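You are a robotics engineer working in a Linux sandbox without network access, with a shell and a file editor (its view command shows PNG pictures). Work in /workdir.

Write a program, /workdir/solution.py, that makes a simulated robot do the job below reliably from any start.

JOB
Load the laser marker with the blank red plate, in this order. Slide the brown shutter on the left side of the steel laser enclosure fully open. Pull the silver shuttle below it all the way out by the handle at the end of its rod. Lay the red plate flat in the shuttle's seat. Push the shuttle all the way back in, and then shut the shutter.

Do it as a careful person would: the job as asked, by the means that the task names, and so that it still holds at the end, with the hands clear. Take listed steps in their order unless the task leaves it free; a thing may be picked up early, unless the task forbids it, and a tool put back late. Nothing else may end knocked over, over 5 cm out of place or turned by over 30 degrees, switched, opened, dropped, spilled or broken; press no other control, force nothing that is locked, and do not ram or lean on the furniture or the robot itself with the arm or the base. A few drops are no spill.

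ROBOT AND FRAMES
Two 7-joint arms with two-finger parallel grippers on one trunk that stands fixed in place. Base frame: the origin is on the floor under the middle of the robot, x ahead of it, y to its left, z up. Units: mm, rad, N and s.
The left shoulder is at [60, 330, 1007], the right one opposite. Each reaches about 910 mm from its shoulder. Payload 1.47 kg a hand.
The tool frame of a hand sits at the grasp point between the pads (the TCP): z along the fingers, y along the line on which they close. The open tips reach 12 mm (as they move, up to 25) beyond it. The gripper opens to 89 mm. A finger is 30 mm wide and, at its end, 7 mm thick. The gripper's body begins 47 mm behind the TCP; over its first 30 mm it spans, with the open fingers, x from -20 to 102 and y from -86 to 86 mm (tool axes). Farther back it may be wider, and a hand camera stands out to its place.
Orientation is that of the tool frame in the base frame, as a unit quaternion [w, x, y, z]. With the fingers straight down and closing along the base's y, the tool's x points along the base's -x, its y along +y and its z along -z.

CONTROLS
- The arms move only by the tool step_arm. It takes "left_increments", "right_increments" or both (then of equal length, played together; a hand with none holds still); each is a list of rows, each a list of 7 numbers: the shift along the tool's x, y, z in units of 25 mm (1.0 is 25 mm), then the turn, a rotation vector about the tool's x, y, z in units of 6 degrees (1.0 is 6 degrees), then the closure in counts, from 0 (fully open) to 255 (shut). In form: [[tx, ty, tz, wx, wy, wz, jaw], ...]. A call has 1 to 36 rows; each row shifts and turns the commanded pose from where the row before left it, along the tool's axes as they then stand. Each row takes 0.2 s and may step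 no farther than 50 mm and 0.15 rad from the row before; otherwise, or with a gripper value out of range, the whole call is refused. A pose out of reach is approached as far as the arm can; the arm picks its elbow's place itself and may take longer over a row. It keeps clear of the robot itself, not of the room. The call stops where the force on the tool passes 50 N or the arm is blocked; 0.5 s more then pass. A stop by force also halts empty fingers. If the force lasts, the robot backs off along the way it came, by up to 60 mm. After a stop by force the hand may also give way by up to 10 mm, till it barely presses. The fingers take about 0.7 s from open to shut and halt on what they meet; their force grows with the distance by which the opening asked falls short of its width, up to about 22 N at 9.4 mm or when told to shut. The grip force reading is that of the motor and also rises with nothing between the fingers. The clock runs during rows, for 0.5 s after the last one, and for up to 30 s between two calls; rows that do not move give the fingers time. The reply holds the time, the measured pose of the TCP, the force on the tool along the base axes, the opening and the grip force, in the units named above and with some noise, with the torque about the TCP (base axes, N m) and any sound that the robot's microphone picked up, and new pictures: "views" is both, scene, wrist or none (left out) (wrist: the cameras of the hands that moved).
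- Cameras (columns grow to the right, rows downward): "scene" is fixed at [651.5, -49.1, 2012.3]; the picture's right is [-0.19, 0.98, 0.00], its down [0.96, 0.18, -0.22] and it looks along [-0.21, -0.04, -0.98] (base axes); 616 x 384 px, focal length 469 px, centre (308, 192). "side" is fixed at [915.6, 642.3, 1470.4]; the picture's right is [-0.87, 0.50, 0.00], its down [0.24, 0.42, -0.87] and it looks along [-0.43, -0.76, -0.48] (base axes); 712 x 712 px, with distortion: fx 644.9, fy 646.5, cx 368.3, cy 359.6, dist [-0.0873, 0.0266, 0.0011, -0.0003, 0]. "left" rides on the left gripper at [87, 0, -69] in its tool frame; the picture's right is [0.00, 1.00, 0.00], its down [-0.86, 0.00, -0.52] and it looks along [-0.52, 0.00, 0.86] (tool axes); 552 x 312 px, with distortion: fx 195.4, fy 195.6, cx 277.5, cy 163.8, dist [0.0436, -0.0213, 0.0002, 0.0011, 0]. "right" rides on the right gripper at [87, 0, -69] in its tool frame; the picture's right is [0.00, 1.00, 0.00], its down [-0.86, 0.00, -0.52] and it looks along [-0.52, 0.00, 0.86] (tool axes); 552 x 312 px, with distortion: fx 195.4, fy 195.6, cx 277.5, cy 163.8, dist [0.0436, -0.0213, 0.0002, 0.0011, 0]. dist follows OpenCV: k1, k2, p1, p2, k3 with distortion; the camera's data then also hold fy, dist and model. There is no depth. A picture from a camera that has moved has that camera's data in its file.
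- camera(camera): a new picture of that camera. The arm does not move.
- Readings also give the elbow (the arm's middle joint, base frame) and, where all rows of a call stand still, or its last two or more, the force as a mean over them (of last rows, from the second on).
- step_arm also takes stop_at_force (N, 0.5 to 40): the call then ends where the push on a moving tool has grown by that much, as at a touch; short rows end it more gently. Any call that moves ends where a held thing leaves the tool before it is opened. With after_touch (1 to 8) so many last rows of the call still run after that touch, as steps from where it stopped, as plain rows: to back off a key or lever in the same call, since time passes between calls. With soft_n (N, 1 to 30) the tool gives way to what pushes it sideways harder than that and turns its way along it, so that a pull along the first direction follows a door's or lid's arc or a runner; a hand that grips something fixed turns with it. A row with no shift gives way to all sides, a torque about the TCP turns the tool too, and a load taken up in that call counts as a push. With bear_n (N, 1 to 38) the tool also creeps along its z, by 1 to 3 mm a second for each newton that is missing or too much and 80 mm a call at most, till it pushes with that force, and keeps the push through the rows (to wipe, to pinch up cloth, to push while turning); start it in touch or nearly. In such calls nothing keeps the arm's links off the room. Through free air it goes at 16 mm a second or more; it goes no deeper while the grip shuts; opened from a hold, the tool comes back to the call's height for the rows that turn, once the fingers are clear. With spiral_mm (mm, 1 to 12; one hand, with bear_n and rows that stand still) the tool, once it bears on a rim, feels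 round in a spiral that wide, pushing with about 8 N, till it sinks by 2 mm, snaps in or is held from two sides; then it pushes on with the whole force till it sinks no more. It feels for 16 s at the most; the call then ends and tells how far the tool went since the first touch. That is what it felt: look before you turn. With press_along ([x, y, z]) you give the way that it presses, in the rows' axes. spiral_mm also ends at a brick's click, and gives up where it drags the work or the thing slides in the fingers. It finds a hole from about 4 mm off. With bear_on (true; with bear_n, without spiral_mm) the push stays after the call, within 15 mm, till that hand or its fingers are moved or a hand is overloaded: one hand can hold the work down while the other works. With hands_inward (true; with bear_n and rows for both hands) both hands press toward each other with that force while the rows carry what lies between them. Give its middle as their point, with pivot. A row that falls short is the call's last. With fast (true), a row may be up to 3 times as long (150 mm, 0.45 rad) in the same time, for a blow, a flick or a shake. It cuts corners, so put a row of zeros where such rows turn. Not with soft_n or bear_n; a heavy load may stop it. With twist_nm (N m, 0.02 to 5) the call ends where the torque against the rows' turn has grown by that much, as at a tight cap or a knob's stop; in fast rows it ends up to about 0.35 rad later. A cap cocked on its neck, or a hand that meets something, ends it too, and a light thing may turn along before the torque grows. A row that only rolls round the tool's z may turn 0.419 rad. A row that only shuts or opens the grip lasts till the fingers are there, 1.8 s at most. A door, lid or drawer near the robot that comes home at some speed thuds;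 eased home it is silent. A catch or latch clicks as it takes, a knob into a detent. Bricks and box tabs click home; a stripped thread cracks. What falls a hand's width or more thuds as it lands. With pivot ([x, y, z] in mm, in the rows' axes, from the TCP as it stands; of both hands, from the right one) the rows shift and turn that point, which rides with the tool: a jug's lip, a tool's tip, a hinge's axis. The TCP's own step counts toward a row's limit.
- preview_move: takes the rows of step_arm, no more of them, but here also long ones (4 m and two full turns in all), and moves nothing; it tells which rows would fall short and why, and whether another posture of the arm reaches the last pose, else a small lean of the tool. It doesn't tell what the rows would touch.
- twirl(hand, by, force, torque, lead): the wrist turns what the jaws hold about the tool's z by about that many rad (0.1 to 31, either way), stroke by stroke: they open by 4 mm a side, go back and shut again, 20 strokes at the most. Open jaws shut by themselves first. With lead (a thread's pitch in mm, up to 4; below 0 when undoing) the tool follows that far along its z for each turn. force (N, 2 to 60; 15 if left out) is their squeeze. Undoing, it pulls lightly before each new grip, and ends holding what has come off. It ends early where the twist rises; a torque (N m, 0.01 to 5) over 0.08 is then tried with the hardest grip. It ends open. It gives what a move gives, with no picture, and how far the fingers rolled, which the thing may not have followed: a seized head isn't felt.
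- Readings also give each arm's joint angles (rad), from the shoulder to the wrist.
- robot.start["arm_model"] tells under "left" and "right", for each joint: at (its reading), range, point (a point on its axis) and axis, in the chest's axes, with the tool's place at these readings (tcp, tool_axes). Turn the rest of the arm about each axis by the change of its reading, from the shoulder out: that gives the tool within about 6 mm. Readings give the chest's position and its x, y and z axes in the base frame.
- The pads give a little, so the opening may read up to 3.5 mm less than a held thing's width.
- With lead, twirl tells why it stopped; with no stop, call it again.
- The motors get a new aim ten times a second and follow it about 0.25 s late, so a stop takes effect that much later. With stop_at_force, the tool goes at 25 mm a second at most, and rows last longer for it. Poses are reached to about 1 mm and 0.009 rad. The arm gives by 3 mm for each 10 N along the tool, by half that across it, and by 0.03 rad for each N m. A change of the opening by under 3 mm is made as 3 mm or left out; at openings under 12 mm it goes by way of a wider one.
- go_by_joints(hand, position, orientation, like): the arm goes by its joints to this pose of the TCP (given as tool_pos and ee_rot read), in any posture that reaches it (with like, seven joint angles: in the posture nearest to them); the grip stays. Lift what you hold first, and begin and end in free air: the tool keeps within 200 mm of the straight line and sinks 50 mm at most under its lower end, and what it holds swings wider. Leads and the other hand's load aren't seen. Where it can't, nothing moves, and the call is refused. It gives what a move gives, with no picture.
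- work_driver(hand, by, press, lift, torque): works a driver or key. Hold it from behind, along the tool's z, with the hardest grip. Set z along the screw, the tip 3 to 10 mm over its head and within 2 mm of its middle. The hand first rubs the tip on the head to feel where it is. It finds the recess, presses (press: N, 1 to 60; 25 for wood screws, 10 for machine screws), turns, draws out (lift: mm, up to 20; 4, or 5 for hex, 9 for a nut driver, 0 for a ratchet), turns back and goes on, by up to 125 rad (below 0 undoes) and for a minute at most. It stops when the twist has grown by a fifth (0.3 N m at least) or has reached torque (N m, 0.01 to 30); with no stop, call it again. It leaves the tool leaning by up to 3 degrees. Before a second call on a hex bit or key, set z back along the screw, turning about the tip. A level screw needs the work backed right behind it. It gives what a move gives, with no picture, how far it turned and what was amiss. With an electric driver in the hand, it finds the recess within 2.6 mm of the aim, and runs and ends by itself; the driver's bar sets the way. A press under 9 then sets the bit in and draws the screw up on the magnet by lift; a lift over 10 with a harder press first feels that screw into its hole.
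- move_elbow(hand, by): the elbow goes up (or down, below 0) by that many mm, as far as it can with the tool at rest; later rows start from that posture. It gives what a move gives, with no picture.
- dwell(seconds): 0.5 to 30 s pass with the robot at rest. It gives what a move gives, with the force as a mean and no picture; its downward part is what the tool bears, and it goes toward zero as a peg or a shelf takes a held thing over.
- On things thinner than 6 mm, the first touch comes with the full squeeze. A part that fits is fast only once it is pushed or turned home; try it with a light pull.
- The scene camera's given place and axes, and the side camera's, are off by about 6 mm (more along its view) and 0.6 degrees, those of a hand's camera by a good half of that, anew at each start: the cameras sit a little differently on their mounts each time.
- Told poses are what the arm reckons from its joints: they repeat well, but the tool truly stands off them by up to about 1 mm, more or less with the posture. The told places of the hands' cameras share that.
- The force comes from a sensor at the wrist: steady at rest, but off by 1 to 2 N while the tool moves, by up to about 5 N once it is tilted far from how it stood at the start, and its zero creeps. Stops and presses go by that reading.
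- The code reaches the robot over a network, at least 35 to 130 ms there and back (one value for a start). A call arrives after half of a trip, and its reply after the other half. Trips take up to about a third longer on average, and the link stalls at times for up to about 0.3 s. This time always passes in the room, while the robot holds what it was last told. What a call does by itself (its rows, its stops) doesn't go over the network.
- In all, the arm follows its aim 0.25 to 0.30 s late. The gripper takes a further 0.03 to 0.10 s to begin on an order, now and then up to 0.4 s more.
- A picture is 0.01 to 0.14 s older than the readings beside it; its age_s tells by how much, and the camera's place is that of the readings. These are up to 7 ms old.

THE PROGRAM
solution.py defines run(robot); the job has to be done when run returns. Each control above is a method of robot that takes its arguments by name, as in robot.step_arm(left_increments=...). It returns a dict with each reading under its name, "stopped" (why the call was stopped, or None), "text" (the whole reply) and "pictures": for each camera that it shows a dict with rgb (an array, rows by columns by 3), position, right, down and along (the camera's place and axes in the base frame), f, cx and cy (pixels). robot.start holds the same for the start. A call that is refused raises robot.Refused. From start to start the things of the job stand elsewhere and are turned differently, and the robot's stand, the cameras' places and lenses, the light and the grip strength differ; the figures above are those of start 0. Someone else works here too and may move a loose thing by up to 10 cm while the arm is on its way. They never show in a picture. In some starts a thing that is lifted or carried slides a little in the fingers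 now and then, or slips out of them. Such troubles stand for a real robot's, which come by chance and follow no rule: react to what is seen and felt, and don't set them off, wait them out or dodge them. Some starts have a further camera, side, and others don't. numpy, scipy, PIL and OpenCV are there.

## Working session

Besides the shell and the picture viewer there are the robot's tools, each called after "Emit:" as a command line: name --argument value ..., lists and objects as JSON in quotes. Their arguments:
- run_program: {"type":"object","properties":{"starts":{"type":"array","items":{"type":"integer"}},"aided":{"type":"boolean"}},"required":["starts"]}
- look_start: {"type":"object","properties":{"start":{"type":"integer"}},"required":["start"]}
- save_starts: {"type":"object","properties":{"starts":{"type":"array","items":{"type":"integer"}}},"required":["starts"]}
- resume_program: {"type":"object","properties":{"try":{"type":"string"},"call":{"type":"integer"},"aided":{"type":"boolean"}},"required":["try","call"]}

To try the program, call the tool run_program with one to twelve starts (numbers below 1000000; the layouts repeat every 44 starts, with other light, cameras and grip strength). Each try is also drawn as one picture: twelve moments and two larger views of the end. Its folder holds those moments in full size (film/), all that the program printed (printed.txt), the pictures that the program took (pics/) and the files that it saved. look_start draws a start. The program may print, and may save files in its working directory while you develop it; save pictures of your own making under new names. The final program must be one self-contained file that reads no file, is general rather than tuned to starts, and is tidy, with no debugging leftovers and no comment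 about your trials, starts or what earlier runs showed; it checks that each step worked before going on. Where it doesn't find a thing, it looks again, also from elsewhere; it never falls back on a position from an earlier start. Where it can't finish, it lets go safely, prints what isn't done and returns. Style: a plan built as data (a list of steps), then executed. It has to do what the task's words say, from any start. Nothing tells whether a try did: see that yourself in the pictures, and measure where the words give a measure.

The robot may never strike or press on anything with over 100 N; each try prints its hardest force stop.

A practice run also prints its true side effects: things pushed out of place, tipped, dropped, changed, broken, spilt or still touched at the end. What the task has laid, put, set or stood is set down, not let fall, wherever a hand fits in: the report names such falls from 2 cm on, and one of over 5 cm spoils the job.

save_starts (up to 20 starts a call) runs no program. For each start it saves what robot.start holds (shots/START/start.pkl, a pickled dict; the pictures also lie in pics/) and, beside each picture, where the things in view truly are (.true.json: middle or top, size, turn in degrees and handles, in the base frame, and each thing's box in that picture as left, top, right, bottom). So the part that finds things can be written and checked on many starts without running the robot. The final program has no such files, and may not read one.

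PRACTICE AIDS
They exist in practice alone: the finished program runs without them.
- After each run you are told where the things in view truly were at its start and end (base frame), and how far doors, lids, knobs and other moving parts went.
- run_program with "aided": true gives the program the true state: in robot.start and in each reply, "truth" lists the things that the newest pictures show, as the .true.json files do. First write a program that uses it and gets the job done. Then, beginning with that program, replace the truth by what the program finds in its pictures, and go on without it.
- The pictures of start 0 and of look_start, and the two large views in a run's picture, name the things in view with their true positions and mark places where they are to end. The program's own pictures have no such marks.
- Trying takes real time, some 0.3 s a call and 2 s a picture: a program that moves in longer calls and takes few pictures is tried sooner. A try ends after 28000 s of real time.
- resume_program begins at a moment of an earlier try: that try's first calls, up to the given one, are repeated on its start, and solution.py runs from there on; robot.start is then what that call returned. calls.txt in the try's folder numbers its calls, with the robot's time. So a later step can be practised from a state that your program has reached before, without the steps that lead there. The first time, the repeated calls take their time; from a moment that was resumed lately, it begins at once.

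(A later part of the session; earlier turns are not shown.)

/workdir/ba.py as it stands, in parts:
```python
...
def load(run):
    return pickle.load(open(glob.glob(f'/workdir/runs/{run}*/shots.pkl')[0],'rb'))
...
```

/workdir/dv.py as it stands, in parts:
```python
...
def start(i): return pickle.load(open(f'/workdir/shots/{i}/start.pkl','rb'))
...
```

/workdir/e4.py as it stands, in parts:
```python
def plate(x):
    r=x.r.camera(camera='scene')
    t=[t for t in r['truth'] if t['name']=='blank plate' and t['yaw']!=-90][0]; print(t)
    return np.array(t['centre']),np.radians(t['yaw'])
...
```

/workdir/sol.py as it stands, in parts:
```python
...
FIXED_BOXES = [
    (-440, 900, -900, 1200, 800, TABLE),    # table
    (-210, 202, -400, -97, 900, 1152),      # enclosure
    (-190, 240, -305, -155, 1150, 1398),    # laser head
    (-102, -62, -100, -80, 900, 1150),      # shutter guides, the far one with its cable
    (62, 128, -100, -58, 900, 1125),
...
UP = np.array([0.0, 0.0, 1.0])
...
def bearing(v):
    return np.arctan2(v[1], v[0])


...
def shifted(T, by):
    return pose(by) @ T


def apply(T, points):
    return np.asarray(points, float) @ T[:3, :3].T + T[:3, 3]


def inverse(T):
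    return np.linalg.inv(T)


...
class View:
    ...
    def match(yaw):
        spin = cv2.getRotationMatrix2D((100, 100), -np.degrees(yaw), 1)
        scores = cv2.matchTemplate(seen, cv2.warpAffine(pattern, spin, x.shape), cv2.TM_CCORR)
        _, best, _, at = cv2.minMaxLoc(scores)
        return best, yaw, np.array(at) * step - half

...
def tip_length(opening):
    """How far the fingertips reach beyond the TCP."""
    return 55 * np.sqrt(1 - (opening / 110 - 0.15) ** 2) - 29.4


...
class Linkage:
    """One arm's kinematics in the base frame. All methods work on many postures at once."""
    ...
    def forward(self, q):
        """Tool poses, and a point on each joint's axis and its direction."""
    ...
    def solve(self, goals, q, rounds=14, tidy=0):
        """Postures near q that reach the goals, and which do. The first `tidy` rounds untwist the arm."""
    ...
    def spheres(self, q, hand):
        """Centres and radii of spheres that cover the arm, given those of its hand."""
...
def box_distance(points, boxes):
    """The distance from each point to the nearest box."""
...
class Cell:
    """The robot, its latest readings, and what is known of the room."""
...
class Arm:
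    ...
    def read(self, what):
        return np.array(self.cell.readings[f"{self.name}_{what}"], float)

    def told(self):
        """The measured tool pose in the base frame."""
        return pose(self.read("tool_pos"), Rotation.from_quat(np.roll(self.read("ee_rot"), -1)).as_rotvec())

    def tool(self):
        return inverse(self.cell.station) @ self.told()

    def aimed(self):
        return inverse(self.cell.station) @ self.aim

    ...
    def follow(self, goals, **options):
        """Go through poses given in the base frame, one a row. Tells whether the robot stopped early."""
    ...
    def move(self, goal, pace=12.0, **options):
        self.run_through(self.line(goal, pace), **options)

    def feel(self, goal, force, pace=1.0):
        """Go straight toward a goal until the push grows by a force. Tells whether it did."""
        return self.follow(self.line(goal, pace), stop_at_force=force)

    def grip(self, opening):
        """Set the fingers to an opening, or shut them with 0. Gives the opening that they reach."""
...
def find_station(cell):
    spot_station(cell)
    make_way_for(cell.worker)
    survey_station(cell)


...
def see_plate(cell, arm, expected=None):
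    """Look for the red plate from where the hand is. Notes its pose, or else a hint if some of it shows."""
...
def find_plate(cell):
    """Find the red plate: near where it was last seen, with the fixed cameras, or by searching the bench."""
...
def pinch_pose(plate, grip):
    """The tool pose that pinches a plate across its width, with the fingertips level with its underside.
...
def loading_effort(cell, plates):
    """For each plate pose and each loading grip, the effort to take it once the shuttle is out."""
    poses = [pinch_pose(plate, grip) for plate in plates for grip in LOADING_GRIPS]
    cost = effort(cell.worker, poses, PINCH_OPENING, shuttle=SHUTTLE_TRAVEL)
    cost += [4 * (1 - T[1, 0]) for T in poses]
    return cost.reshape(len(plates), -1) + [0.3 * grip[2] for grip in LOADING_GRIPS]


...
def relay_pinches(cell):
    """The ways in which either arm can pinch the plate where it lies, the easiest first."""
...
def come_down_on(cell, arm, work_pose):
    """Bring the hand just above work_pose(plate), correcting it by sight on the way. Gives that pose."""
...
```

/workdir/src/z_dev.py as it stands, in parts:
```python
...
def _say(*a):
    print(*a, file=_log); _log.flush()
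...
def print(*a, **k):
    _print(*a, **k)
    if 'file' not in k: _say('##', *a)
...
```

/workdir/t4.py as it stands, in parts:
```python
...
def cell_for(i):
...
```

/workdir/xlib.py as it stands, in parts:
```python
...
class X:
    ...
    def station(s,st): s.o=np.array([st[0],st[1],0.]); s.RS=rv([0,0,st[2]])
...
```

View /workdir/v/a.png

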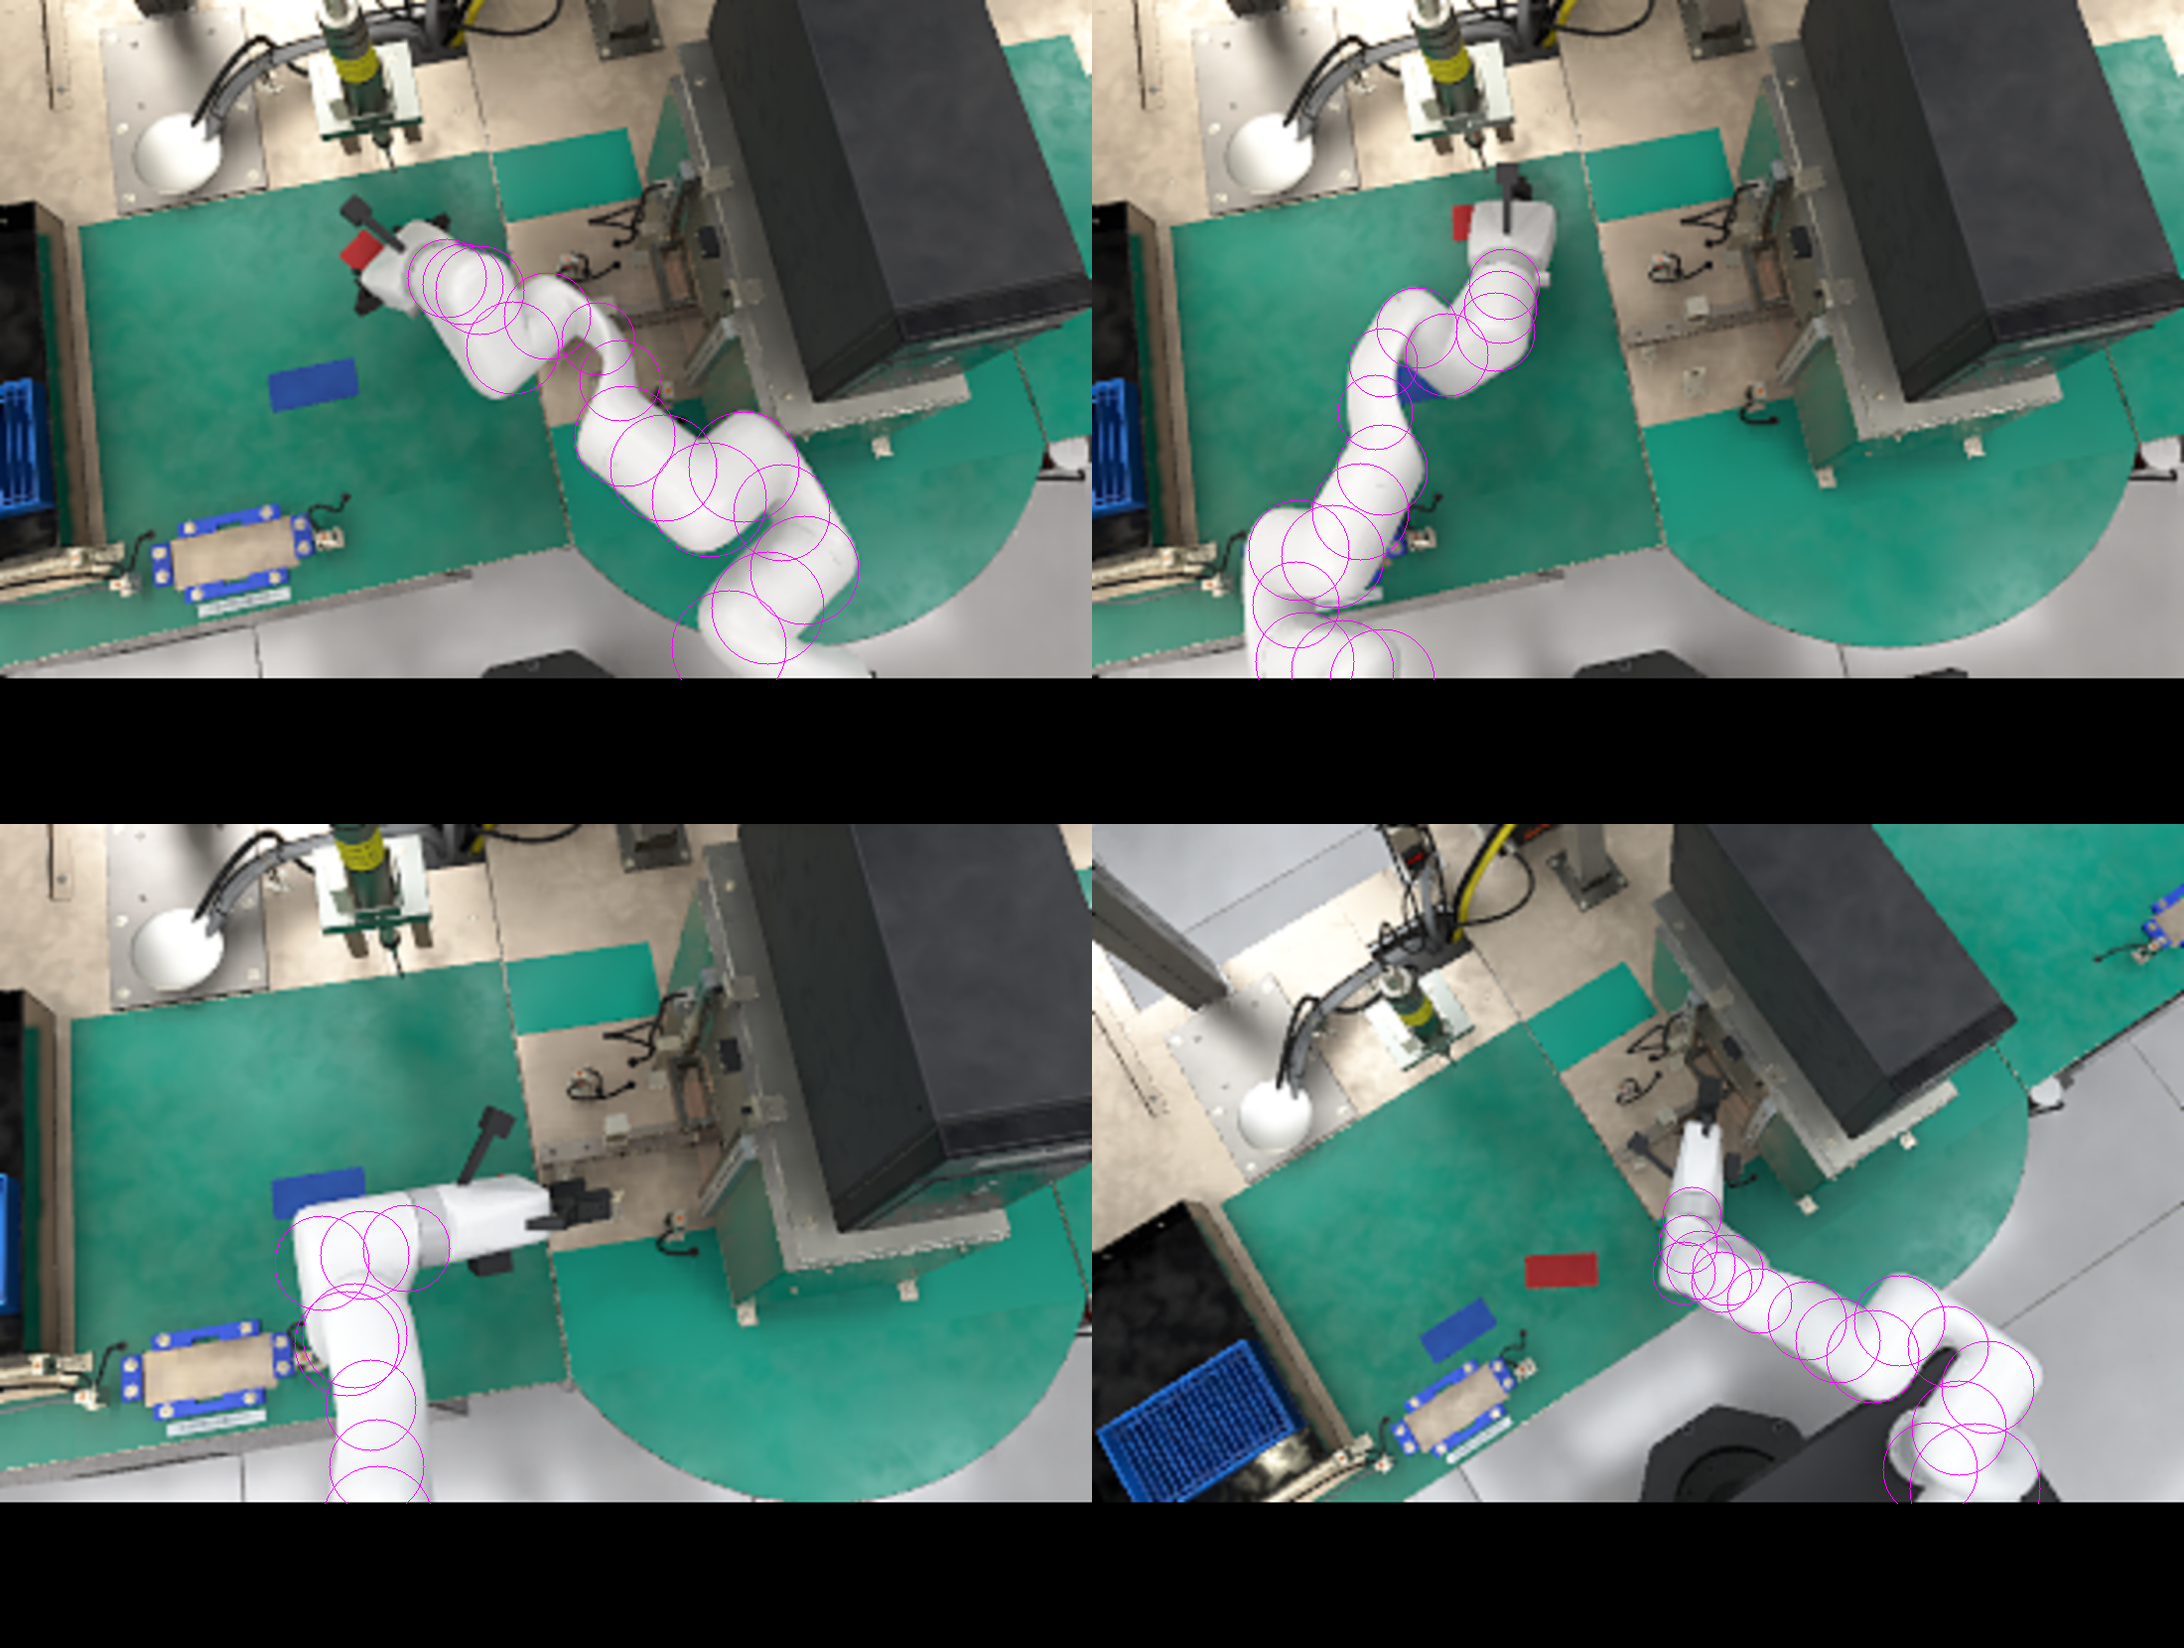

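```bash
cd /workdir && cat > t15.py <<'EOF'
import pickle, numpy as np, sys, glob, re
from sol import *
np.set_printoptions(precision=2, suppress=True, linewidth=200)
for run in sys.argv[1:]:
    d = glob.glob(f'runs/{run}*')[0]
    st = pickle.load(open('shots/%d/start.pkl' % (int(d.split('start')[1])%44),'rb'))
    S = pickle.load(open(d+'/shots.pkl','rb'))[-1]['station']
    q = {'l': np.array(st['left_joint angles']), 'r': np.array(st['right_joint angles'])}
    L = {'l': Linkage(st,'left'), 'r': Linkage(st,'right')}
    print(run, q['r'])
    for line in open(d+'/log.txt'):
        m = re.match(r'([\d.]+) ([lr]) (\S+) (\d+) .* q \[([^\]]*)\]', line)
        if not m: continue
        a = m[2]; q1 = np.array(m[5].split(), float); q0 = q[a]; q[a] = q1
        c, r = L[a].spheres(q1, np.array([[0,0,-215.,42]]))
        room = box_distance(apply(inverse(S), c[0]), np.array(FIXED_BOXES)) - r
        if np.abs(q1-q0).max() < 0.25 and room.min()>25: continue
        T0, T1 = L[a].forward([q0,q1])[0]
        G = L[a].forward(np.linspace(q0,q1,30))[0]; G[:,:3,3] = np.linspace(T0[:3,3], T1[:3,3], 30)
        p = q0[None]
        for g in G: p = L[a].solve(g[None], p)[0]
        print(m[1], a, m[3][:24].ljust(24), m[4], q1, 'q3 from %.2f pred %.2f true %.2f' % (q0[2], p[0,2], q1[2]), 'room %.0f #%d' % (room.min(), room.argmin()))
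EOF
python3 t15.py 011_start16 011_start28 011_start0
```

```text
011_start16 [-1.01 -0.24  0.02  1.2   0.01  2.18  2.16]
8.6 l travel<park<make_way_for 36 [-0.38 -0.57  0.02  1.57  0.01  2.14  0.39] q3 from 0.06 pred 0.02 true 0.02 room 227 #0
12.4 l travel<park<make_way_for 16 [-0.87 -0.37  0.    1.39 -0.    2.12  1.57] q3 from 0.02 pred 0.01 true 0.00 room 205 #0
20.3 r travel<survey_station<fi 36 [ 0.11 -0.42  0.11  1.75  0.05  1.81 -0.53] q3 from 0.02 pred 0.14 true 0.11 room 104 #13
22.5 r travel<survey_station<fi 8 [ 0.29 -0.28  0.12  1.72  0.03  1.71 -1.17] q3 from 0.11 pred 0.12 true 0.12 room 117 #11
24.7 r travel<survey_station<fi 8 [ 0.39  0.32  0.24  1.18 -0.07  1.66 -0.95] q3 from 0.12 pred 0.23 true 0.24 room 146 #4
28.3 r travel<survey_station<fi 11 [ 0.16  0.09  0.23  1.67 -0.02  1.39 -2.22] q3 from 0.24 pred 0.23 true 0.23 room 65 #10
33.3 r travel<survey_station<fi 21 [ 0.26  0.26  0.09  1.51 -0.02  1.38 -0.18] q3 from 0.23 pred 0.08 true 0.09 room 57 #10
36.3 r travel<survey_station<fi 11 [ 0.17  0.28  0.19  1.51 -0.05  1.35 -1.2 ] q3 from 0.09 pred 0.19 true 0.19 room 53 #10
41.5 r travel<park<make_way_for 11 [ 0.11 -0.43  0.08  1.74  0.03  1.82 -1.36] q3 from 0.19 pred 0.08 true 0.08 room 97 #13
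44.6 r travel<park<make_way_for 12 [-0.21 -0.41 -0.37  1.38 -0.17  2.15 -1.34] q3 from 0.08 pred -0.38 true -0.37 room 220 #13
51.0 l travel<come_down_on<rake 28 [-0.08  1.    0.61  1.1  -1.53  0.29  1.09] q3 from 0.00 pred 0.93 true 0.61 room 105 #0
69.1 l move<withdraw<back_off   6 [ 0.08  1.03  0.52  1.04 -1.54  0.32  1.2 ] q3 from 0.61 pred 0.53 true 0.52 room 100 #12
81.9 l rake_plate<bring_plate_n 16 [ 0.15  0.95  0.35  1.16 -1.74  0.25  1.56] q3 from 0.54 pred 0.36 true 0.35 room 85 #12
87.9 l travel<come_down_on<rake 6 [ 0.02  1.05  0.81  0.95 -0.92  0.72  0.36] q3 from 0.40 pred 0.83 true 0.81 room 99 #0
97.7 l rake_plate<bring_plate_n 16 [-0.12  0.9   0.73  1.34 -1.    0.47  0.55] q3 from 0.77 pred 0.75 true 0.73 room 92 #12
108.6 l travel<park<make_way_for 29 [-0.81 -0.35 -0.02  1.36 -0.02  2.13  1.6 ] q3 from 0.79 pred -0.02 true -0.02 room 207 #0
112.9 r travel<come_down_on<pick 16 [-0.05 -0.3   0.41  1.82 -0.06  1.27 -0.43] q3 from -0.36 pred 0.44 true 0.41 room 122 #11
116.5 r travel<come_down_on<pick 15 [ 0.25  0.89  0.38  1.06 -0.22  0.55 -0.13] q3 from 0.41 pred 0.40 true 0.38 room -5 #4
119.3 r move<come_down_on<pick_p 4 [ 0.31  0.93  0.31  1.02 -0.16  0.52 -0.16] q3 from 0.38 pred 0.37 true 0.31 room 3 #4
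120.6 r grip<pick_plate<pick_pla 2 [ 0.31  0.93  0.31  1.02 -0.16  0.52 -0.16] q3 from 0.31 pred 0.31 true 0.31 room 3 #4
121.8 r travel<come_down_on<pick 3 [ 0.3   0.84  0.29  1.03 -0.15  0.78 -0.14] q3 from 0.31 pred 0.29 true 0.29 room 19 #4
124.2 r move<come_down_on<pick_p 4 [ 0.33  0.97  0.28  0.9  -0.16  0.78 -0.15] q3 from 0.29 pred 0.28 true 0.28 room 3 #4
125.2 r move<come_down_on<pick_p 1 [ 0.33  0.97  0.28  0.9  -0.16  0.78 -0.15] q3 from 0.28 pred 0.28 true 0.28 room 3 #4
128.8 r feel<pick_plate<pick_pla 16 [ 0.33  0.98  0.28  0.92 -0.16  0.76 -0.15] q3 from 0.28 pred 0.28 true 0.28 room 3 #4
129.6 r move<pick_plate<pick_pla 1 [ 0.33  0.97  0.28  0.92 -0.16  0.76 -0.15] q3 from 0.28 pred 0.28 true 0.28 room 3 #4
131.1 r grip<pick_plate<pick_pla 2 [ 0.33  0.97  0.28  0.92 -0.16  0.76 -0.15] q3 from 0.28 pred 0.28 true 0.28 room 3 #4
132.4 r move<pick_plate<pick_pla 4 [ 0.34  0.98  0.28  0.88 -0.16  0.79 -0.15] q3 from 0.28 pred 0.28 true 0.28 room 6 #4
134.6 r move<withdraw<pick_plate 6 [ 0.31  0.85  0.29  1.   -0.15  0.79 -0.14] q3 from 0.28 pred 0.29 true 0.29 room 20 #4
136.2 r grip<examine<find_plate  2 [ 0.31  0.85  0.29  1.   -0.15  0.79 -0.14] q3 from 0.29 pred 0.29 true 0.29 room 20 #4
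137.7 r travel<examine<find_plat 4 [ 0.27  0.52  0.26  1.61 -0.27  0.36 -0.18] q3 from 0.29 pred 0.26 true 0.26 room 70 #10
140.9 r travel<come_down_on<pick 4 [ 0.33  0.86  0.28  0.98 -0.15  0.81 -0.14] q3 from 0.26 pred 0.28 true 0.28 room 23 #4
143.3 r move<come_down_on<pick_p 4 [ 0.34  0.99  0.27  0.87 -0.15  0.79 -0.16] q3 from 0.28 pred 0.27 true 0.27 room 4 #4
144.3 r move<come_down_on<pick_p 1 [ 0.34  0.99  0.27  0.86 -0.15  0.8  -0.16] q3 from 0.27 pred 0.27 true 0.27 room 4 #4
148.0 r feel<pick_plate<pick_pla 16 [ 0.34  1.    0.27  0.88 -0.15  0.77 -0.16] q3 from 0.27 pred 0.27 true 0.27 room 4 #4
148.8 r move<pick_plate<pick_pla 1 [ 0.34  1.    0.27  0.88 -0.15  0.77 -0.16] q3 from 0.27 pred 0.27 true 0.27 room 4 #4
150.6 r grip<pick_plate<pick_pla 2 [ 0.34  0.99  0.27  0.89 -0.15  0.77 -0.16] q3 from 0.27 pred 0.27 true 0.27 room 5 #4
152.0 r move<pick_plate<pick_pla 4 [ 0.34  0.98  0.27  0.87 -0.15  0.79 -0.15] q3 from 0.27 pred 0.27 true 0.27 room 5 #4
154.2 r move<withdraw<pick_plate 6 [ 0.33  0.86  0.27  0.99 -0.14  0.8  -0.14] q3 from 0.27 pred 0.28 true 0.27 room 22 #4
158.6 r travel<put_plate_aside<b 17 [ 0.29 -0.01  0.27  2.25 -0.1   0.38  0.13] q3 from 0.27 pred 0.30 true 0.27 room 81 #11
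173.6 r travel<take_handle<slide 17 [ 0.44  0.19  0.18  2.19 -1.77  1.42  0.82] q3 from 0.28 pred 0.18 true 0.18 room 94 #13
194.2 r travel<take_handle<slide 19 [ 0.06  0.61  0.47  1.12 -0.39  1.48 -1.07] q3 from 0.18 pred 0.44 true 0.47 room 41 #4
207.0 r slide_to_stop<slide_shut 30 [ 0.33  0.88  0.42  0.72 -0.44  1.62 -0.97] q3 from 0.46 pred 0.43 true 0.42 room 35 #4
212.5 r travel<view_seat<shuttle 4 [-0.04  0.58  0.48  1.15 -0.26  1.46 -1.16] q3 from 0.43 pred 0.48 true 0.48 room 29 #9
214.1 r move<view_seat<shuttle_i 2 [-0.08  0.57  0.48  1.23 -0.25  1.41 -1.18] q3 from 0.48 pred 0.48 true 0.48 room 18 #9
215.2 r grip<pick_plate<pick_pla 2 [-0.07  0.57  0.48  1.22 -0.25  1.41 -1.18] q3 from 0.48 pred 0.48 true 0.48 room 21 #9
217.6 r travel<come_down_on<pick 8 [ 0.14  0.46  0.4   1.31 -0.18  1.41 -0.27] q3 from 0.48 pred 0.41 true 0.40 room 80 #4
219.0 r travel<come_down_on<pick 4 [ 0.25  0.45  0.38  1.47 -0.17  1.25  0.14] q3 from 0.40 pred 0.38 true 0.38 room 99 #4
234.7 r travel<lay_plate<load_pl 10 [ 0.04  0.47  0.41  1.27 -0.18  1.44 -0.7 ] q3 from 0.38 pred 0.42 true 0.41 room 55 #9
236.3 r travel<lay_plate<load_pl 5 [-0.04  0.58  0.45  1.19 -0.23  1.42 -1.18] q3 from 0.41 pred 0.45 true 0.45 room 25 #9
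238.0 r move<lay_plate<load_plat 2 [-0.08  0.55  0.45  1.29 -0.23  1.35 -1.22] q3 from 0.45 pred 0.45 true 0.45 room 15 #9
239.2 r move<lay_plate<load_plat 3 [-0.1   0.54  0.45  1.32 -0.22  1.33 -1.23] q3 from 0.45 pred 0.45 true 0.45 room 8 #9
240.1 r move<lay_plate<load_plat 1 [-0.1   0.54  0.44  1.31 -0.22  1.33 -1.24] q3 from 0.45 pred 0.45 true 0.44 room 4 #10
242.8 r feel<set_down<lay_plate  14 [-0.1   0.54  0.44  1.32 -0.23  1.32 -1.24] q3 from 0.44 pred 0.44 true 0.44 room 5 #10
244.1 r grip<set_down<lay_plate  2 [-0.1   0.54  0.44  1.32 -0.23  1.32 -1.24] q3 from 0.44 pred 0.44 true 0.44 room 5 #10
245.1 r move<set_down<lay_plate  2 [-0.1   0.54  0.44  1.3  -0.22  1.34 -1.24] q3 from 0.44 pred 0.44 true 0.44 room 4 #10
246.2 r grip<view_seat<load_plat 2 [-0.1   0.54  0.44  1.3  -0.22  1.34 -1.24] q3 from 0.44 pred 0.44 true 0.44 room 4 #10
247.8 r move<view_seat<load_plat 2 [-0.05  0.56  0.44  1.23 -0.24  1.4  -1.2 ] q3 from 0.44 pred 0.44 true 0.44 room 22 #9
249.3 r grip<take_handle<slide_s 2 [-0.05  0.56  0.44  1.23 -0.23  1.4  -1.19] q3 from 0.44 pred 0.44 true 0.44 room 22 #9
250.7 r travel<take_handle<slide 4 [ 0.24  0.75  0.39  0.87 -0.38  1.59 -1.02] q3 from 0.44 pred 0.39 true 0.39 room 51 #4
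264.0 r slide_to_stop<slide_shut 30 [ 0.01  0.54  0.38  1.29 -0.33  1.36 -1.15] q3 from 0.38 pred 0.40 true 0.38 room 34 #11
272.3 r travel<take_handle<slide 18 [ 0.52  0.02  0.09  2.13 -1.72  1.36  0.59] q3 from 0.39 pred 0.10 true 0.09 room 145 #12
289.9 r travel<park<park_hands   13 [ 0.6   0.05  0.17  1.63 -0.73  2.37  0.24] q3 from 0.10 pred 0.16 true 0.17 room 212 #0
293.7 r travel<park<park_hands   16 [ 0.3  -0.53 -0.56  1.36 -0.35  2.21 -1.11] q3 from 0.17 pred -0.60 true -0.56 room 222 #13
011_start28 [ 1.32 -0.73 -0.43  1.68 -0.33  2.13 -2.33]
8.5 l travel<park<make_way_for 36 [-0.07 -0.49 -0.06  1.56 -0.05  2.08  0.6 ] q3 from 0.12 pred -0.08 true -0.06 room 311 #0
12.3 l travel<park<make_way_for 16 [-0.57 -0.38 -0.18  1.39 -0.07  2.13  1.66] q3 from -0.06 pred -0.18 true -0.18 room 287 #0
16.3 r travel<survey_station<fi 16 [ 0.63  0.68 -0.77  0.73  0.47  1.82 -1.47] q3 from -0.43 pred -0.93 true -0.77 room 192 #10
19.8 r travel<survey_station<fi 11 [ 0.67  0.41 -0.69  1.33  0.26  1.49 -2.62] q3 from -0.77 pred -0.70 true -0.69 room 117 #11
24.6 r travel<survey_station<fi 21 [ 0.6   0.75 -0.94  0.99  0.58  1.64 -0.66] q3 from -0.69 pred -0.95 true -0.94 room 105 #13
27.6 r travel<survey_station<fi 11 [ 0.53  0.74 -0.79  0.96  0.5   1.6  -1.66] q3 from -0.94 pred -0.77 true -0.79 room 107 #13
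33.8 r travel<come_down_on<pick 20 [ 0.97  1.17 -1.17  0.98  0.72  0.84  0.46] q3 from -0.79 pred -1.17 true -1.17 room 119 #3
51.0 r travel<put_plate_aside<b 11 [ 1.28  1.18 -1.43  1.21  0.51  1.33  1.24] q3 from -1.16 pred -1.45 true -1.43 room 149 #13
64.1 r travel<take_handle<slide 10 [ 1.11  1.26 -1.44  1.06  0.01  1.54  0.48] q3 from -1.40 pred -1.43 true -1.44 room 112 #3
66.9 r travel<take_handle<slide 11 [ 1.39  1.44 -1.65  2.09 -0.47 -0.    0.32] q3 from -1.44 pred -1.65 true -1.65 room 97 #13
77.7 r slide_to_stop<slide_shut 24 [ 1.23  1.21 -1.69  1.9  -0.53  0.01  0.15] q3 from -1.63 pred -1.69 true -1.69 room 93 #12
85.7 r travel<take_handle<slide 17 [ 0.46  0.76 -0.55  0.99  0.23  1.24 -1.51] q3 from -1.75 pred -0.56 true -0.55 room 92 #11
95.7 r travel<take_handle<slide 3 [ 0.39  0.79 -0.51  0.77  0.22  1.41 -1.51] q3 from -0.54 pred -0.52 true -0.51 room 122 #11
109.8 r slide_to_stop<slide_shut 30 [ 0.49  0.96 -0.48  0.65  0.22  1.4  -1.34] q3 from -0.55 pred -0.51 true -0.48 room 165 #10
120.8 r travel<park<park_hands   23 [ 0.43 -0.58 -0.59  1.35 -0.4   2.24 -1.03] q3 from -0.48 pred -0.61 true -0.59 room 318 #13
011_start0 [ 0.95 -0.4  -0.17  1.31 -0.08  2.21 -2.4 ]
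8.6 l travel<park<make_way_for 36 [-0.36 -0.56  0.04  1.55  0.01  2.16  0.43] q3 from 0.17 pred 0.04 true 0.04 room 226 #0
12.4 l travel<park<make_way_for 16 [-0.86 -0.37 -0.01  1.39 -0.    2.13  1.58] q3 from 0.04 pred -0.00 true -0.01 room 204 #0
16.3 r travel<survey_station<fi 16 [ 0.71  0.3  -0.21  1.2   0.06  1.65 -1.06] q3 from -0.17 pred -0.26 true -0.21 room 147 #10
19.9 r travel<survey_station<fi 11 [ 0.55  0.07 -0.17  1.69  0.01  1.38 -2.24] q3 from -0.21 pred -0.20 true -0.17 room 72 #10
25.0 r travel<survey_station<fi 21 [ 0.65  0.28 -0.38  1.5   0.1   1.4  -0.26] q3 from -0.17 pred -0.33 true -0.38 room 65 #10
28.0 r travel<survey_station<fi 11 [ 0.53  0.29 -0.24  1.5   0.07  1.36 -1.29] q3 from -0.38 pred -0.27 true -0.24 room 63 #10
33.2 r travel<park<make_way_for 11 [ 0.57 -0.45 -0.22  1.75 -0.09  1.83 -1.23] q3 from -0.24 pred -0.20 true -0.22 room 97 #13
36.2 r travel<park<make_way_for 12 [ 0.27 -0.54 -0.55  1.38 -0.34  2.2  -1.11] q3 from -0.22 pred -0.55 true -0.55 room 227 #13
41.1 l travel<come_down_on<pick 21 [-0.26  0.52  0.59  1.42 -0.3   1.29  1.24] q3 from -0.01 pred 0.64 true 0.59 room 158 #0
60.2 l travel<put_plate_aside<b 11 [-0.02  0.31  0.6   1.72 -0.19  1.16  1.68] q3 from 0.54 pred 0.63 true 0.60 room 181 #0
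75.2 l travel<park<make_way_for 22 [-0.58 -0.37 -0.17  1.39 -0.07  2.12  1.66] q3 from 0.63 pred -0.17 true -0.17 room 213 #0
81.2 r travel<take_handle<slide 19 [ 0.36 -0.7   0.41  2.5  -1.37  1.32  0.28] q3 from -0.55 pred 0.46 true 0.41 room 229 #13
83.9 r travel<take_handle<slide 10 [ 0.19  0.21  0.46  2.19 -1.81  1.48  0.81] q3 from 0.41 pred 0.47 true 0.46 room 94 #13
104.1 r travel<take_handle<slide 19 [-0.07  0.68  0.71  1.09 -0.54  1.54 -1.01] q3 from 0.44 pred 0.69 true 0.71 room 22 #4
106.8 r move<take_handle<slide_s 5 [-0.22  0.62  0.75  1.28 -0.54  1.42 -1.04] q3 from 0.71 pred 0.72 true 0.75 room 21 #9
108.3 r grip<take_handle<slide_s 2 [-0.22  0.63  0.75  1.28 -0.54  1.43 -1.04] q3 from 0.75 pred 0.75 true 0.75 room 20 #9
117.3 r slide_to_stop<slide_shut 30 [ 0.26  0.93  0.65  0.7  -0.62  1.67 -0.92] q3 from 0.75 pred 0.67 true 0.65 room 11 #4
118.5 r grip<slide_shuttle       2 [ 0.24  0.9   0.65  0.75 -0.62  1.64 -0.9 ] q3 from 0.65 pred 0.65 true 0.65 room 15 #4
123.0 r travel<view_seat<shuttle 4 [-0.18  0.64  0.74  1.16 -0.42  1.49 -1.08] q3 from 0.67 pred 0.75 true 0.74 room 22 #9
124.5 r move<view_seat<shuttle_i 2 [-0.23  0.63  0.74  1.23 -0.41  1.44 -1.1 ] q3 from 0.74 pred 0.74 true 0.74 room 7 #9
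125.7 r grip<pick_plate<pick_pla 2 [-0.23  0.63  0.74  1.23 -0.41  1.44 -1.1 ] q3 from 0.74 pred 0.74 true 0.74 room 7 #9
127.8 r travel<come_down_on<pick 7 [-0.11  0.42  0.8   1.48 -0.3   1.4  -0.46] q3 from 0.74 pred 0.78 true 0.80 room 85 #4
129.4 r travel<come_down_on<pick 5 [ 0.24  0.69  0.7   1.2  -0.43  1.4  -0.15] q3 from 0.80 pred 0.72 true 0.70 room 73 #8
145.8 r travel<lay_plate<load_pl 13 [-0.18  0.44  0.76  1.39 -0.3   1.46 -0.92] q3 from 0.69 pred 0.79 true 0.76 room 60 #9
148.0 r travel<lay_plate<load_pl 8 [-0.2   0.64  0.73  1.19 -0.41  1.46 -1.1 ] q3 from 0.76 pred 0.70 true 0.73 room 14 #9
149.8 r move<lay_plate<load_plat 2 [-0.25  0.62  0.73  1.27 -0.41  1.4  -1.13] q3 from 0.73 pred 0.73 true 0.73 room 1 #9
151.0 r move<lay_plate<load_plat 3 [-0.27  0.61  0.73  1.29 -0.4   1.38 -1.14] q3 from 0.73 pred 0.73 true 0.73 room -5 #9
152.0 r move<lay_plate<load_plat 1 [-0.27  0.61  0.73  1.29 -0.4   1.39 -1.14] q3 from 0.73 pred 0.73 true 0.73 room -5 #9
154.7 r feel<set_down<lay_plate  14 [-0.27  0.61  0.72  1.3  -0.4   1.37 -1.14] q3 from 0.73 pred 0.73 true 0.72 room -7 #9
155.9 r grip<set_down<lay_plate  2 [-0.27  0.61  0.72  1.3  -0.4   1.37 -1.14] q3 from 0.72 pred 0.72 true 0.72 room -7 #9
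157.1 r move<set_down<lay_plate  3 [-0.27  0.61  0.72  1.28 -0.4   1.39 -1.15] q3 from 0.72 pred 0.72 true 0.72 room -9 #9
158.4 r grip<view_seat<load_plat 2 [-0.27  0.61  0.72  1.28 -0.4   1.39 -1.15] q3 from 0.72 pred 0.72 true 0.72 room -9 #9
160.0 r move<view_seat<load_plat 3 [-0.21  0.62  0.72  1.22 -0.4   1.44 -1.11] q3 from 0.72 pred 0.72 true 0.72 room 11 #9
161.3 r grip<take_handle<slide_s 2 [-0.22  0.62  0.72  1.22 -0.4   1.43 -1.11] q3 from 0.72 pred 0.72 true 0.72 room 7 #9
162.9 r travel<take_handle<slide 4 [ 0.15  0.79  0.62  0.86 -0.55  1.63 -0.96] q3 from 0.72 pred 0.64 true 0.62 room 35 #4
165.6 r move<take_handle<slide_s 5 [ 0.27  0.9   0.59  0.73 -0.57  1.64 -0.92] q3 from 0.62 pred 0.60 true 0.59 room 20 #4
167.0 r grip<take_handle<slide_s 2 [ 0.28  0.91  0.59  0.72 -0.57  1.65 -0.93] q3 from 0.59 pred 0.59 true 0.59 room 20 #4
176.2 r slide_to_stop<slide_shut 30 [-0.16  0.61  0.66  1.27 -0.49  1.41 -1.07] q3 from 0.59 pred 0.65 true 0.66 room 27 #9
177.5 r grip<slide_shuttle       2 [-0.17  0.6   0.66  1.29 -0.49  1.4  -1.07] q3 from 0.66 pred 0.66 true 0.66 room 24 #9
184.5 r travel<take_handle<slide 18 [ 0.27  0.02  0.34  2.13 -1.72  1.36  0.6 ] q3 from 0.65 pred 0.37 true 0.34 room 144 #12
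202.6 r travel<park<park_hands   14 [ 0.39  0.07  0.39  1.62 -0.76  2.4   0.23] q3 from 0.33 pred 0.40 true 0.39 room 208 #0
206.9 r travel<park<park_hands   17 [-0.   -0.43 -0.46  1.36 -0.24  2.17 -1.27] q3 from 0.39 pred -0.51 true -0.46 room 216 #13
```

```bash
cd /workdir && cat > build.sh <<'EOF'
#!/bin/bash
cd /workdir
if [ "$1" = final ]; then cat src/[a-g]_*.py > solution.py; else cat src/[a-g]_*.py src/z_dev.py $1 > solution.py; fi
cat src/[a-g]_*.py > sol.py
python3 -c "import ast;ast.parse(open('solution.py').read())"
EOF
cat > x1.py <<'EOF'

def _run(robot):
    cell = Cell(robot)
    find_station(cell)
    arm = cell.worker
    def elbow(by):
        r = robot.move_elbow(hand=arm.name, by=by); cell.readings.update(r)
        _say('ELBOW', by, r['t'], arm.read('joint angles'), arm.read('elbow'), arm.tool()[:3,3], [t for t in r['text'].split('\n') if not t.startswith(('left_', 'right_', 't:', 'chest'))])
    _say(arm.read('joint angles'), arm.read('elbow'))
    elbow(200); elbow(200); elbow(-20); elbow(10); elbow(200)
    find_plate(cell)
    for opening, force, way in ((0, 4, (-40, 0, 0)), (30, 4, (0, -40, 0)), (0, 8, (0, 40, 0)), (30, 2, (-20, -20, 0))):
        arm.grip(opening)
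        def wp(plate):
            T = pinch_pose(plate, (1 if plate[1, 0] > 0 else -1, 0, 0))
            return shifted(T, UP * (3 + tip_length(opening) - tip_length(50)))
        goal = come_down_on(cell, arm, wp)
        arm.feel(shifted(goal, -UP * 6), 2)
        start = arm.aimed()
        arm.follow(arm.line(shifted(start, way), 4), bear_n=force, press_along=(-start[2, :3]).tolist())
        arm.aim = arm.told()
        arm.move(shifted(arm.aimed(), 45 * UP))
        arm.grip(66)
        see_plate(cell, arm)
EOF
./build.sh x1.py
```

```text
(no output)
```

Emit:
run_program --starts '[3,5]' --aided true

```text
start 3: the program crashed; ended at 35 s after 17 calls; force stops 0; side effects: none; picture: runs/012_start3/film.png
truly, at the start (base frame, mm): laser shutter middle [714.0, -331.0, 999.0], slid to -0.0 (shut 0.0, open 100.0); marking shuttle middle [711.0, -384.0, 948.0], slid to 0.0 (shut 0.0, open 150.0); blank plate middle [687.0, 61.0, 901.0], turned 0.0 degrees
truly, at the end (base frame, mm): laser shutter middle [714.0, -331.0, 999.0], slid to -0.0 (shut 0.0, open 100.0); marking shuttle middle [711.0, -384.0, 948.0], slid to 0.0 (shut 0.0, open 150.0); blank plate middle [687.0, 61.0, 901.0], turned 0.0 degrees; electric screwdriver middle [975.0, -19.0, 1102.0], turned -90.0 degrees; blank plate middle [619.0, 190.0, 901.0], turned -90.0 degrees
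truly, parts that move: laser shutter slides from 0 (shut) to 100 (open) mm: -0 at the start, -0 to -0 on the way, -0 at the end; marking shuttle slides from 0 (shut) to 150 (open) mm: 0 at the start, 0 to 0 on the way, 0 at the end
Traceback (most recent call last):
  File "solution.py", line 1422, in run
    try: _run(robot)
         ~~~~^^^^^^^
  File "solution.py", line 1440, in _run
    goal = come_down_on(cell, arm, wp)
  File "solution.py", line 1145, in come_down_on
    arm.travel(hover(arm, work_pose(cell.plate)))
    ~~~~~~~~~~^^^^^^^^^^^^^^^^^^^^^^^^^^^^^^^^^^^
  File "solution.py", line 690, in travel
    raise Failure(f"the {self.name} arm has no room at its goal")
<run_path>.Failure: the right arm has no room at its goal

start 5: the program crashed; ended at 35 s after 17 calls; force stops 0; side effects: none; picture: runs/012_start5/film.png
truly, at the start (base frame, mm): laser shutter middle [714.0, -331.0, 999.0], slid to -0.0 (shut 0.0, open 100.0); marking shuttle middle [711.0, -384.0, 948.0], slid to 0.0 (shut 0.0, open 150.0); blank plate middle [792.0, -60.0, 901.0], turned -149.0 degrees; blank plate middle [664.0, 190.0, 901.0], turned -90.0 degrees
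truly, at the end (base frame, mm): laser shutter middle [714.0, -331.0, 999.0], slid to -0.0 (shut 0.0, open 100.0); marking shuttle middle [711.0, -384.0, 948.0], slid to 0.0 (shut 0.0, open 150.0); blank plate middle [792.0, -60.0, 901.0], turned -149.0 degrees; electric screwdriver middle [975.0, -19.0, 1102.0], turned -90.0 degrees; blank plate middle [664.0, 190.0, 901.0], turned -90.0 degrees
truly, parts that move: laser shutter slides from 0 (shut) to 100 (open) mm: -0 at the start, -0 to -0 on the way, -0 at the end; marking shuttle slides from 0 (shut) to 150 (open) mm: 0 at the start, 0 to 0 on the way, 0 at the end
Traceback (most recent call last):
  File "solution.py", line 1422, in run
    try: _run(robot)
         ~~~~^^^^^^^
  File "solution.py", line 1440, in _run
    goal = come_down_on(cell, arm, wp)
  File "solution.py", line 1145, in come_down_on
    arm.travel(hover(arm, work_pose(cell.plate)))
    ~~~~~~~~~~^^^^^^^^^^^^^^^^^^^^^^^^^^^^^^^^^^^
  File "solution.py", line 690, in travel
    raise Failure(f"the {self.name} arm has no room at its goal")
<run_path>.Failure: the right arm has no room at its goal
```

```bash
cd /workdir && grep ELBOW runs/012_start*/log.txt | cut -c1-400; cat > t16.py <<'EOF'
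from t4 import *
for i in range(44):
    c=cell_for(i); print(i, c.station[:2,3].round(0), c.plate[:2,3].round(0), '%.0f'%np.degrees(bearing(c.plate[:,0])), 'blue', None if c.blue_plate is None else c.blue_plate[:2,3].round(0), '%.0f'%loading_effort(c,[c.plate]).min(), [(a.name,g) for a,g in relay_pinches(c)[:1]])
EOF
python3 t16.py
```

```text
runs/012_start3/log.txt:ELBOW 200 28.8 [ 0.53  0.46 -0.43  1.3   0.19  1.44 -1.46] [ 218.9 -262.  1249. ] [ -70.59   39.82 1029.2 ] ['right hand out of reach, approached as far as the arm can: row 1']
runs/012_start3/log.txt:ELBOW 200 29.7 [ 0.53  0.46 -0.44  1.29  0.19  1.44 -1.46] [ 218.9 -262.  1249. ] [ -70.49   40.22 1029.1 ] ['right hand out of reach, approached as far as the arm can: row 1']
runs/012_start3/log.txt:ELBOW -20 31.0 [ 0.83  0.57 -0.91  1.28  0.44  1.49 -1.6 ] [ 217.  -221.  1234.9] [ -70.59   40.42 1029.3 ] []
runs/012_start3/log.txt:ELBOW 10 31.9 [ 0.79  0.55 -0.83  1.29  0.4   1.48 -1.57] [ 217.  -228.1 1239.1] [ -70.59   40.42 1029.3 ] []
runs/012_start3/log.txt:ELBOW 200 33.0 [ 0.65  0.49 -0.61  1.29  0.28  1.45 -1.5 ] [ 218.1 -248.  1246. ] [ -70.39   40.22 1029.7 ] ['right hand out of reach, approached as far as the arm can: row 1']
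runs/012_start5/log.txt:ELBOW 200 28.6 [ 0.64  0.48 -0.59  1.3   0.25  1.44 -1.49] [ 216.2 -250.  1247.1] [ -70.78   40.05 1029.6 ] ['right hand out of reach, approached as far as the arm can: row 1']
runs/012_start5/log.txt:ELBOW 200 29.9 [ 0.32  0.42 -0.13  1.31  0.04  1.41 -1.37] [ 221.1 -284.  1252.9] [ -70.88   40.15 1029.9 ] ['right hand out of reach, approached as far as the arm can: row 1']
runs/012_start5/log.txt:ELBOW -20 31.4 [ 0.8   0.55 -0.85  1.29  0.4   1.47 -1.58] [ 215.  -226.1 1238.8] [ -70.88   40.15 1029.5 ] []
runs/012_start5/log.txt:ELBOW 10 32.4 [ 0.76  0.53 -0.77  1.29  0.36  1.46 -1.55] [ 216.1 -233.2 1241. ] [ -70.98   40.35 1029.4 ] []
runs/012_start5/log.txt:ELBOW 200 33.5 [ 0.63  0.47 -0.57  1.3   0.25  1.44 -1.49] [ 216.9 -251.1 1247.2] [ -70.98   40.25 1029.4 ] ['right hand out of reach, approached as far as the arm can: row 1']
0 [ 661. -191.] [  7. 425.] 51 blue None inf [('left', (1, 0, 0))]
1 [ 611. -341.] [-87. 353.] 15 blue [ -1. 364.] 10 [('right', (1, 0, 18))]
2 [ 611. -241.] [-91. 136.] 173 blue [ -1. 400.] 14 [('right', (-1, 0, 0))]
3 [ 711. -241.] [-24. 302.] 0 blue None inf [('left', (1, 0, 0))]
4 [ 561. -291.] [198. 320.] -79 blue [ -1. 551.] inf [('left', (1, 30, -32))]
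5 [ 711. -241.] [ 81. 181.] -149 blue [-47. 431.] inf [('right', (-1, 20, -18))]
6 [ 711. -241.] [181. 314.] -92 blue [-39. 431.] inf []
7 [ 611. -341.] [ 51. 302.] 14 blue [-48. 431.] 15 [('right', (1, 0, 0))]
8 [ 661. -241.] [ 12. 423.] -179 blue [-90. 431.] inf [('left', (-1, 0, 0))]
9 [ 661. -291.] [ 67. 267.] -67 blue None inf [('left', (-1, -20, 18))]
10 [ 561. -291.] [-52. 161.] 8 blue None 25 [('right', (1, 0, 0))]
11 [ 611. -241.] [190. 261.] -78 blue [ 55. 431.] inf [('left', (1, 50, 0))]
12 [ 661. -291.] [-78. 356.] -112 blue [ -1. 507.] 28 [('right', (-1, 0, 32))]
13 [ 611. -241.] [-58. 226.] 147 blue [-69. 431.] 8 [('right', (-1, 0, 0))]
14 [ 561. -391.] [165. 355.] -154 blue None inf [('right', (-1, 10, -18))]
15 [ 661. -341.] [ -2. 324.] -39 blue None 8 [('right', (1, 0, 0))]
16 [ 661. -191.] [195. 224.] -97 blue None inf []
17 [ 661. -241.] [ 78. 475.] 49 blue None inf [('left', (1, 0, 0))]
18 [ 711. -341.] [165. 245.] -30 blue None inf [('right', (1, 50, -32))]
19 [ 661. -291.] [-69. 288.] -58 blue None 7 [('right', (1, 0, 0))]
20 [ 661. -291.] [-83. 320.] 12 blue None 10 [('right', (1, 0, 18))]
21 [ 711. -291.] [-92. 245.] -113 blue [-72. 431.] 7 [('right', (-1, 0, 0))]
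22 [ 611. -241.] [ 86. 487.] -105 blue [ -1. 466.] inf [('left', (1, 0, 0))]
23 [ 711. -241.] [ 40. 383.] 112 blue None inf [('left', (1, -10, 18))]
24 [ 561. -291.] [ 96. 325.] -20 blue [ -1. 378.] 12 [('left', (1, 0, 0))]
25 [ 611. -341.] [ 43. 152.] 95 blue None inf [('right', (1, 0, 0))]
26 [ 561. -291.] [ 30. 434.] -65 blue [ -1. 567.] inf [('left', (-1, 0, 0))]
27 [ 262. -744.] [165. 155.] 9 blue None inf [('right', (1, -10, -32))]
28 [ 761. -291.] [ 77. 248.] 166 blue [ -1. 352.] inf [('right', (-1, 40, -18))]
29 [ 611. -241.] [-48. 176.] 85 blue None 22 [('right', (-1, 0, 0))]
30 [ 711. -241.] [120. 217.] -30 blue [ -1. 319.] inf [('left', (1, 40, 0))]
31 [ 561. -291.] [-78. 120.] 176 blue [ -1. 353.] 19 [('right', (-1, 0, 0))]
32 [ 661. -191.] [206. 529.] -154 blue None inf [('left', (-1, 30, -18))]
33 [ 561. -291.] [150. 227.] 109 blue [ -1. 305.] inf [('left', (-1, 20, -18))]
34 [ 711. -241.] [-60. 212.] -140 blue [-108.  431.] 28 [('right', (-1, 0, 0))]
35 [ 611. -241.] [  7. 374.] -116 blue [103. 431.] 35 [('left', (1, 0, 0))]
36 [ 661. -291.] [ 19. 230.] 5 blue None inf [('right', (1, 0, 0))]
37 [ 561. -291.] [ 19. 152.] -24 blue None inf [('right', (-1, 0, 18))]
38 [ 611. -241.] [132. 464.] 117 blue [ -1. 495.] inf [('left', (1, 0, 18))]
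39 [ 561. -291.] [ 42. 188.] -70 blue [-74. 431.] 18 [('right', (-1, 0, 0))]
40 [ 561. -291.] [170. 235.] 91 blue [ -1. 346.] inf [('right', (-1, -20, 0))]
41 [ 561. -391.] [-50. 316.] -88 blue [ 92. 431.] 9 [('right', (1, 0, 0))]
42 [ 661. -191.] [ 13. 175.] -172 blue None inf [('right', (-1, 0, 0))]
43 [ 661. -291.] [-26. 150.] 32 blue None 30 [('right', (1, 0, 0))]
```

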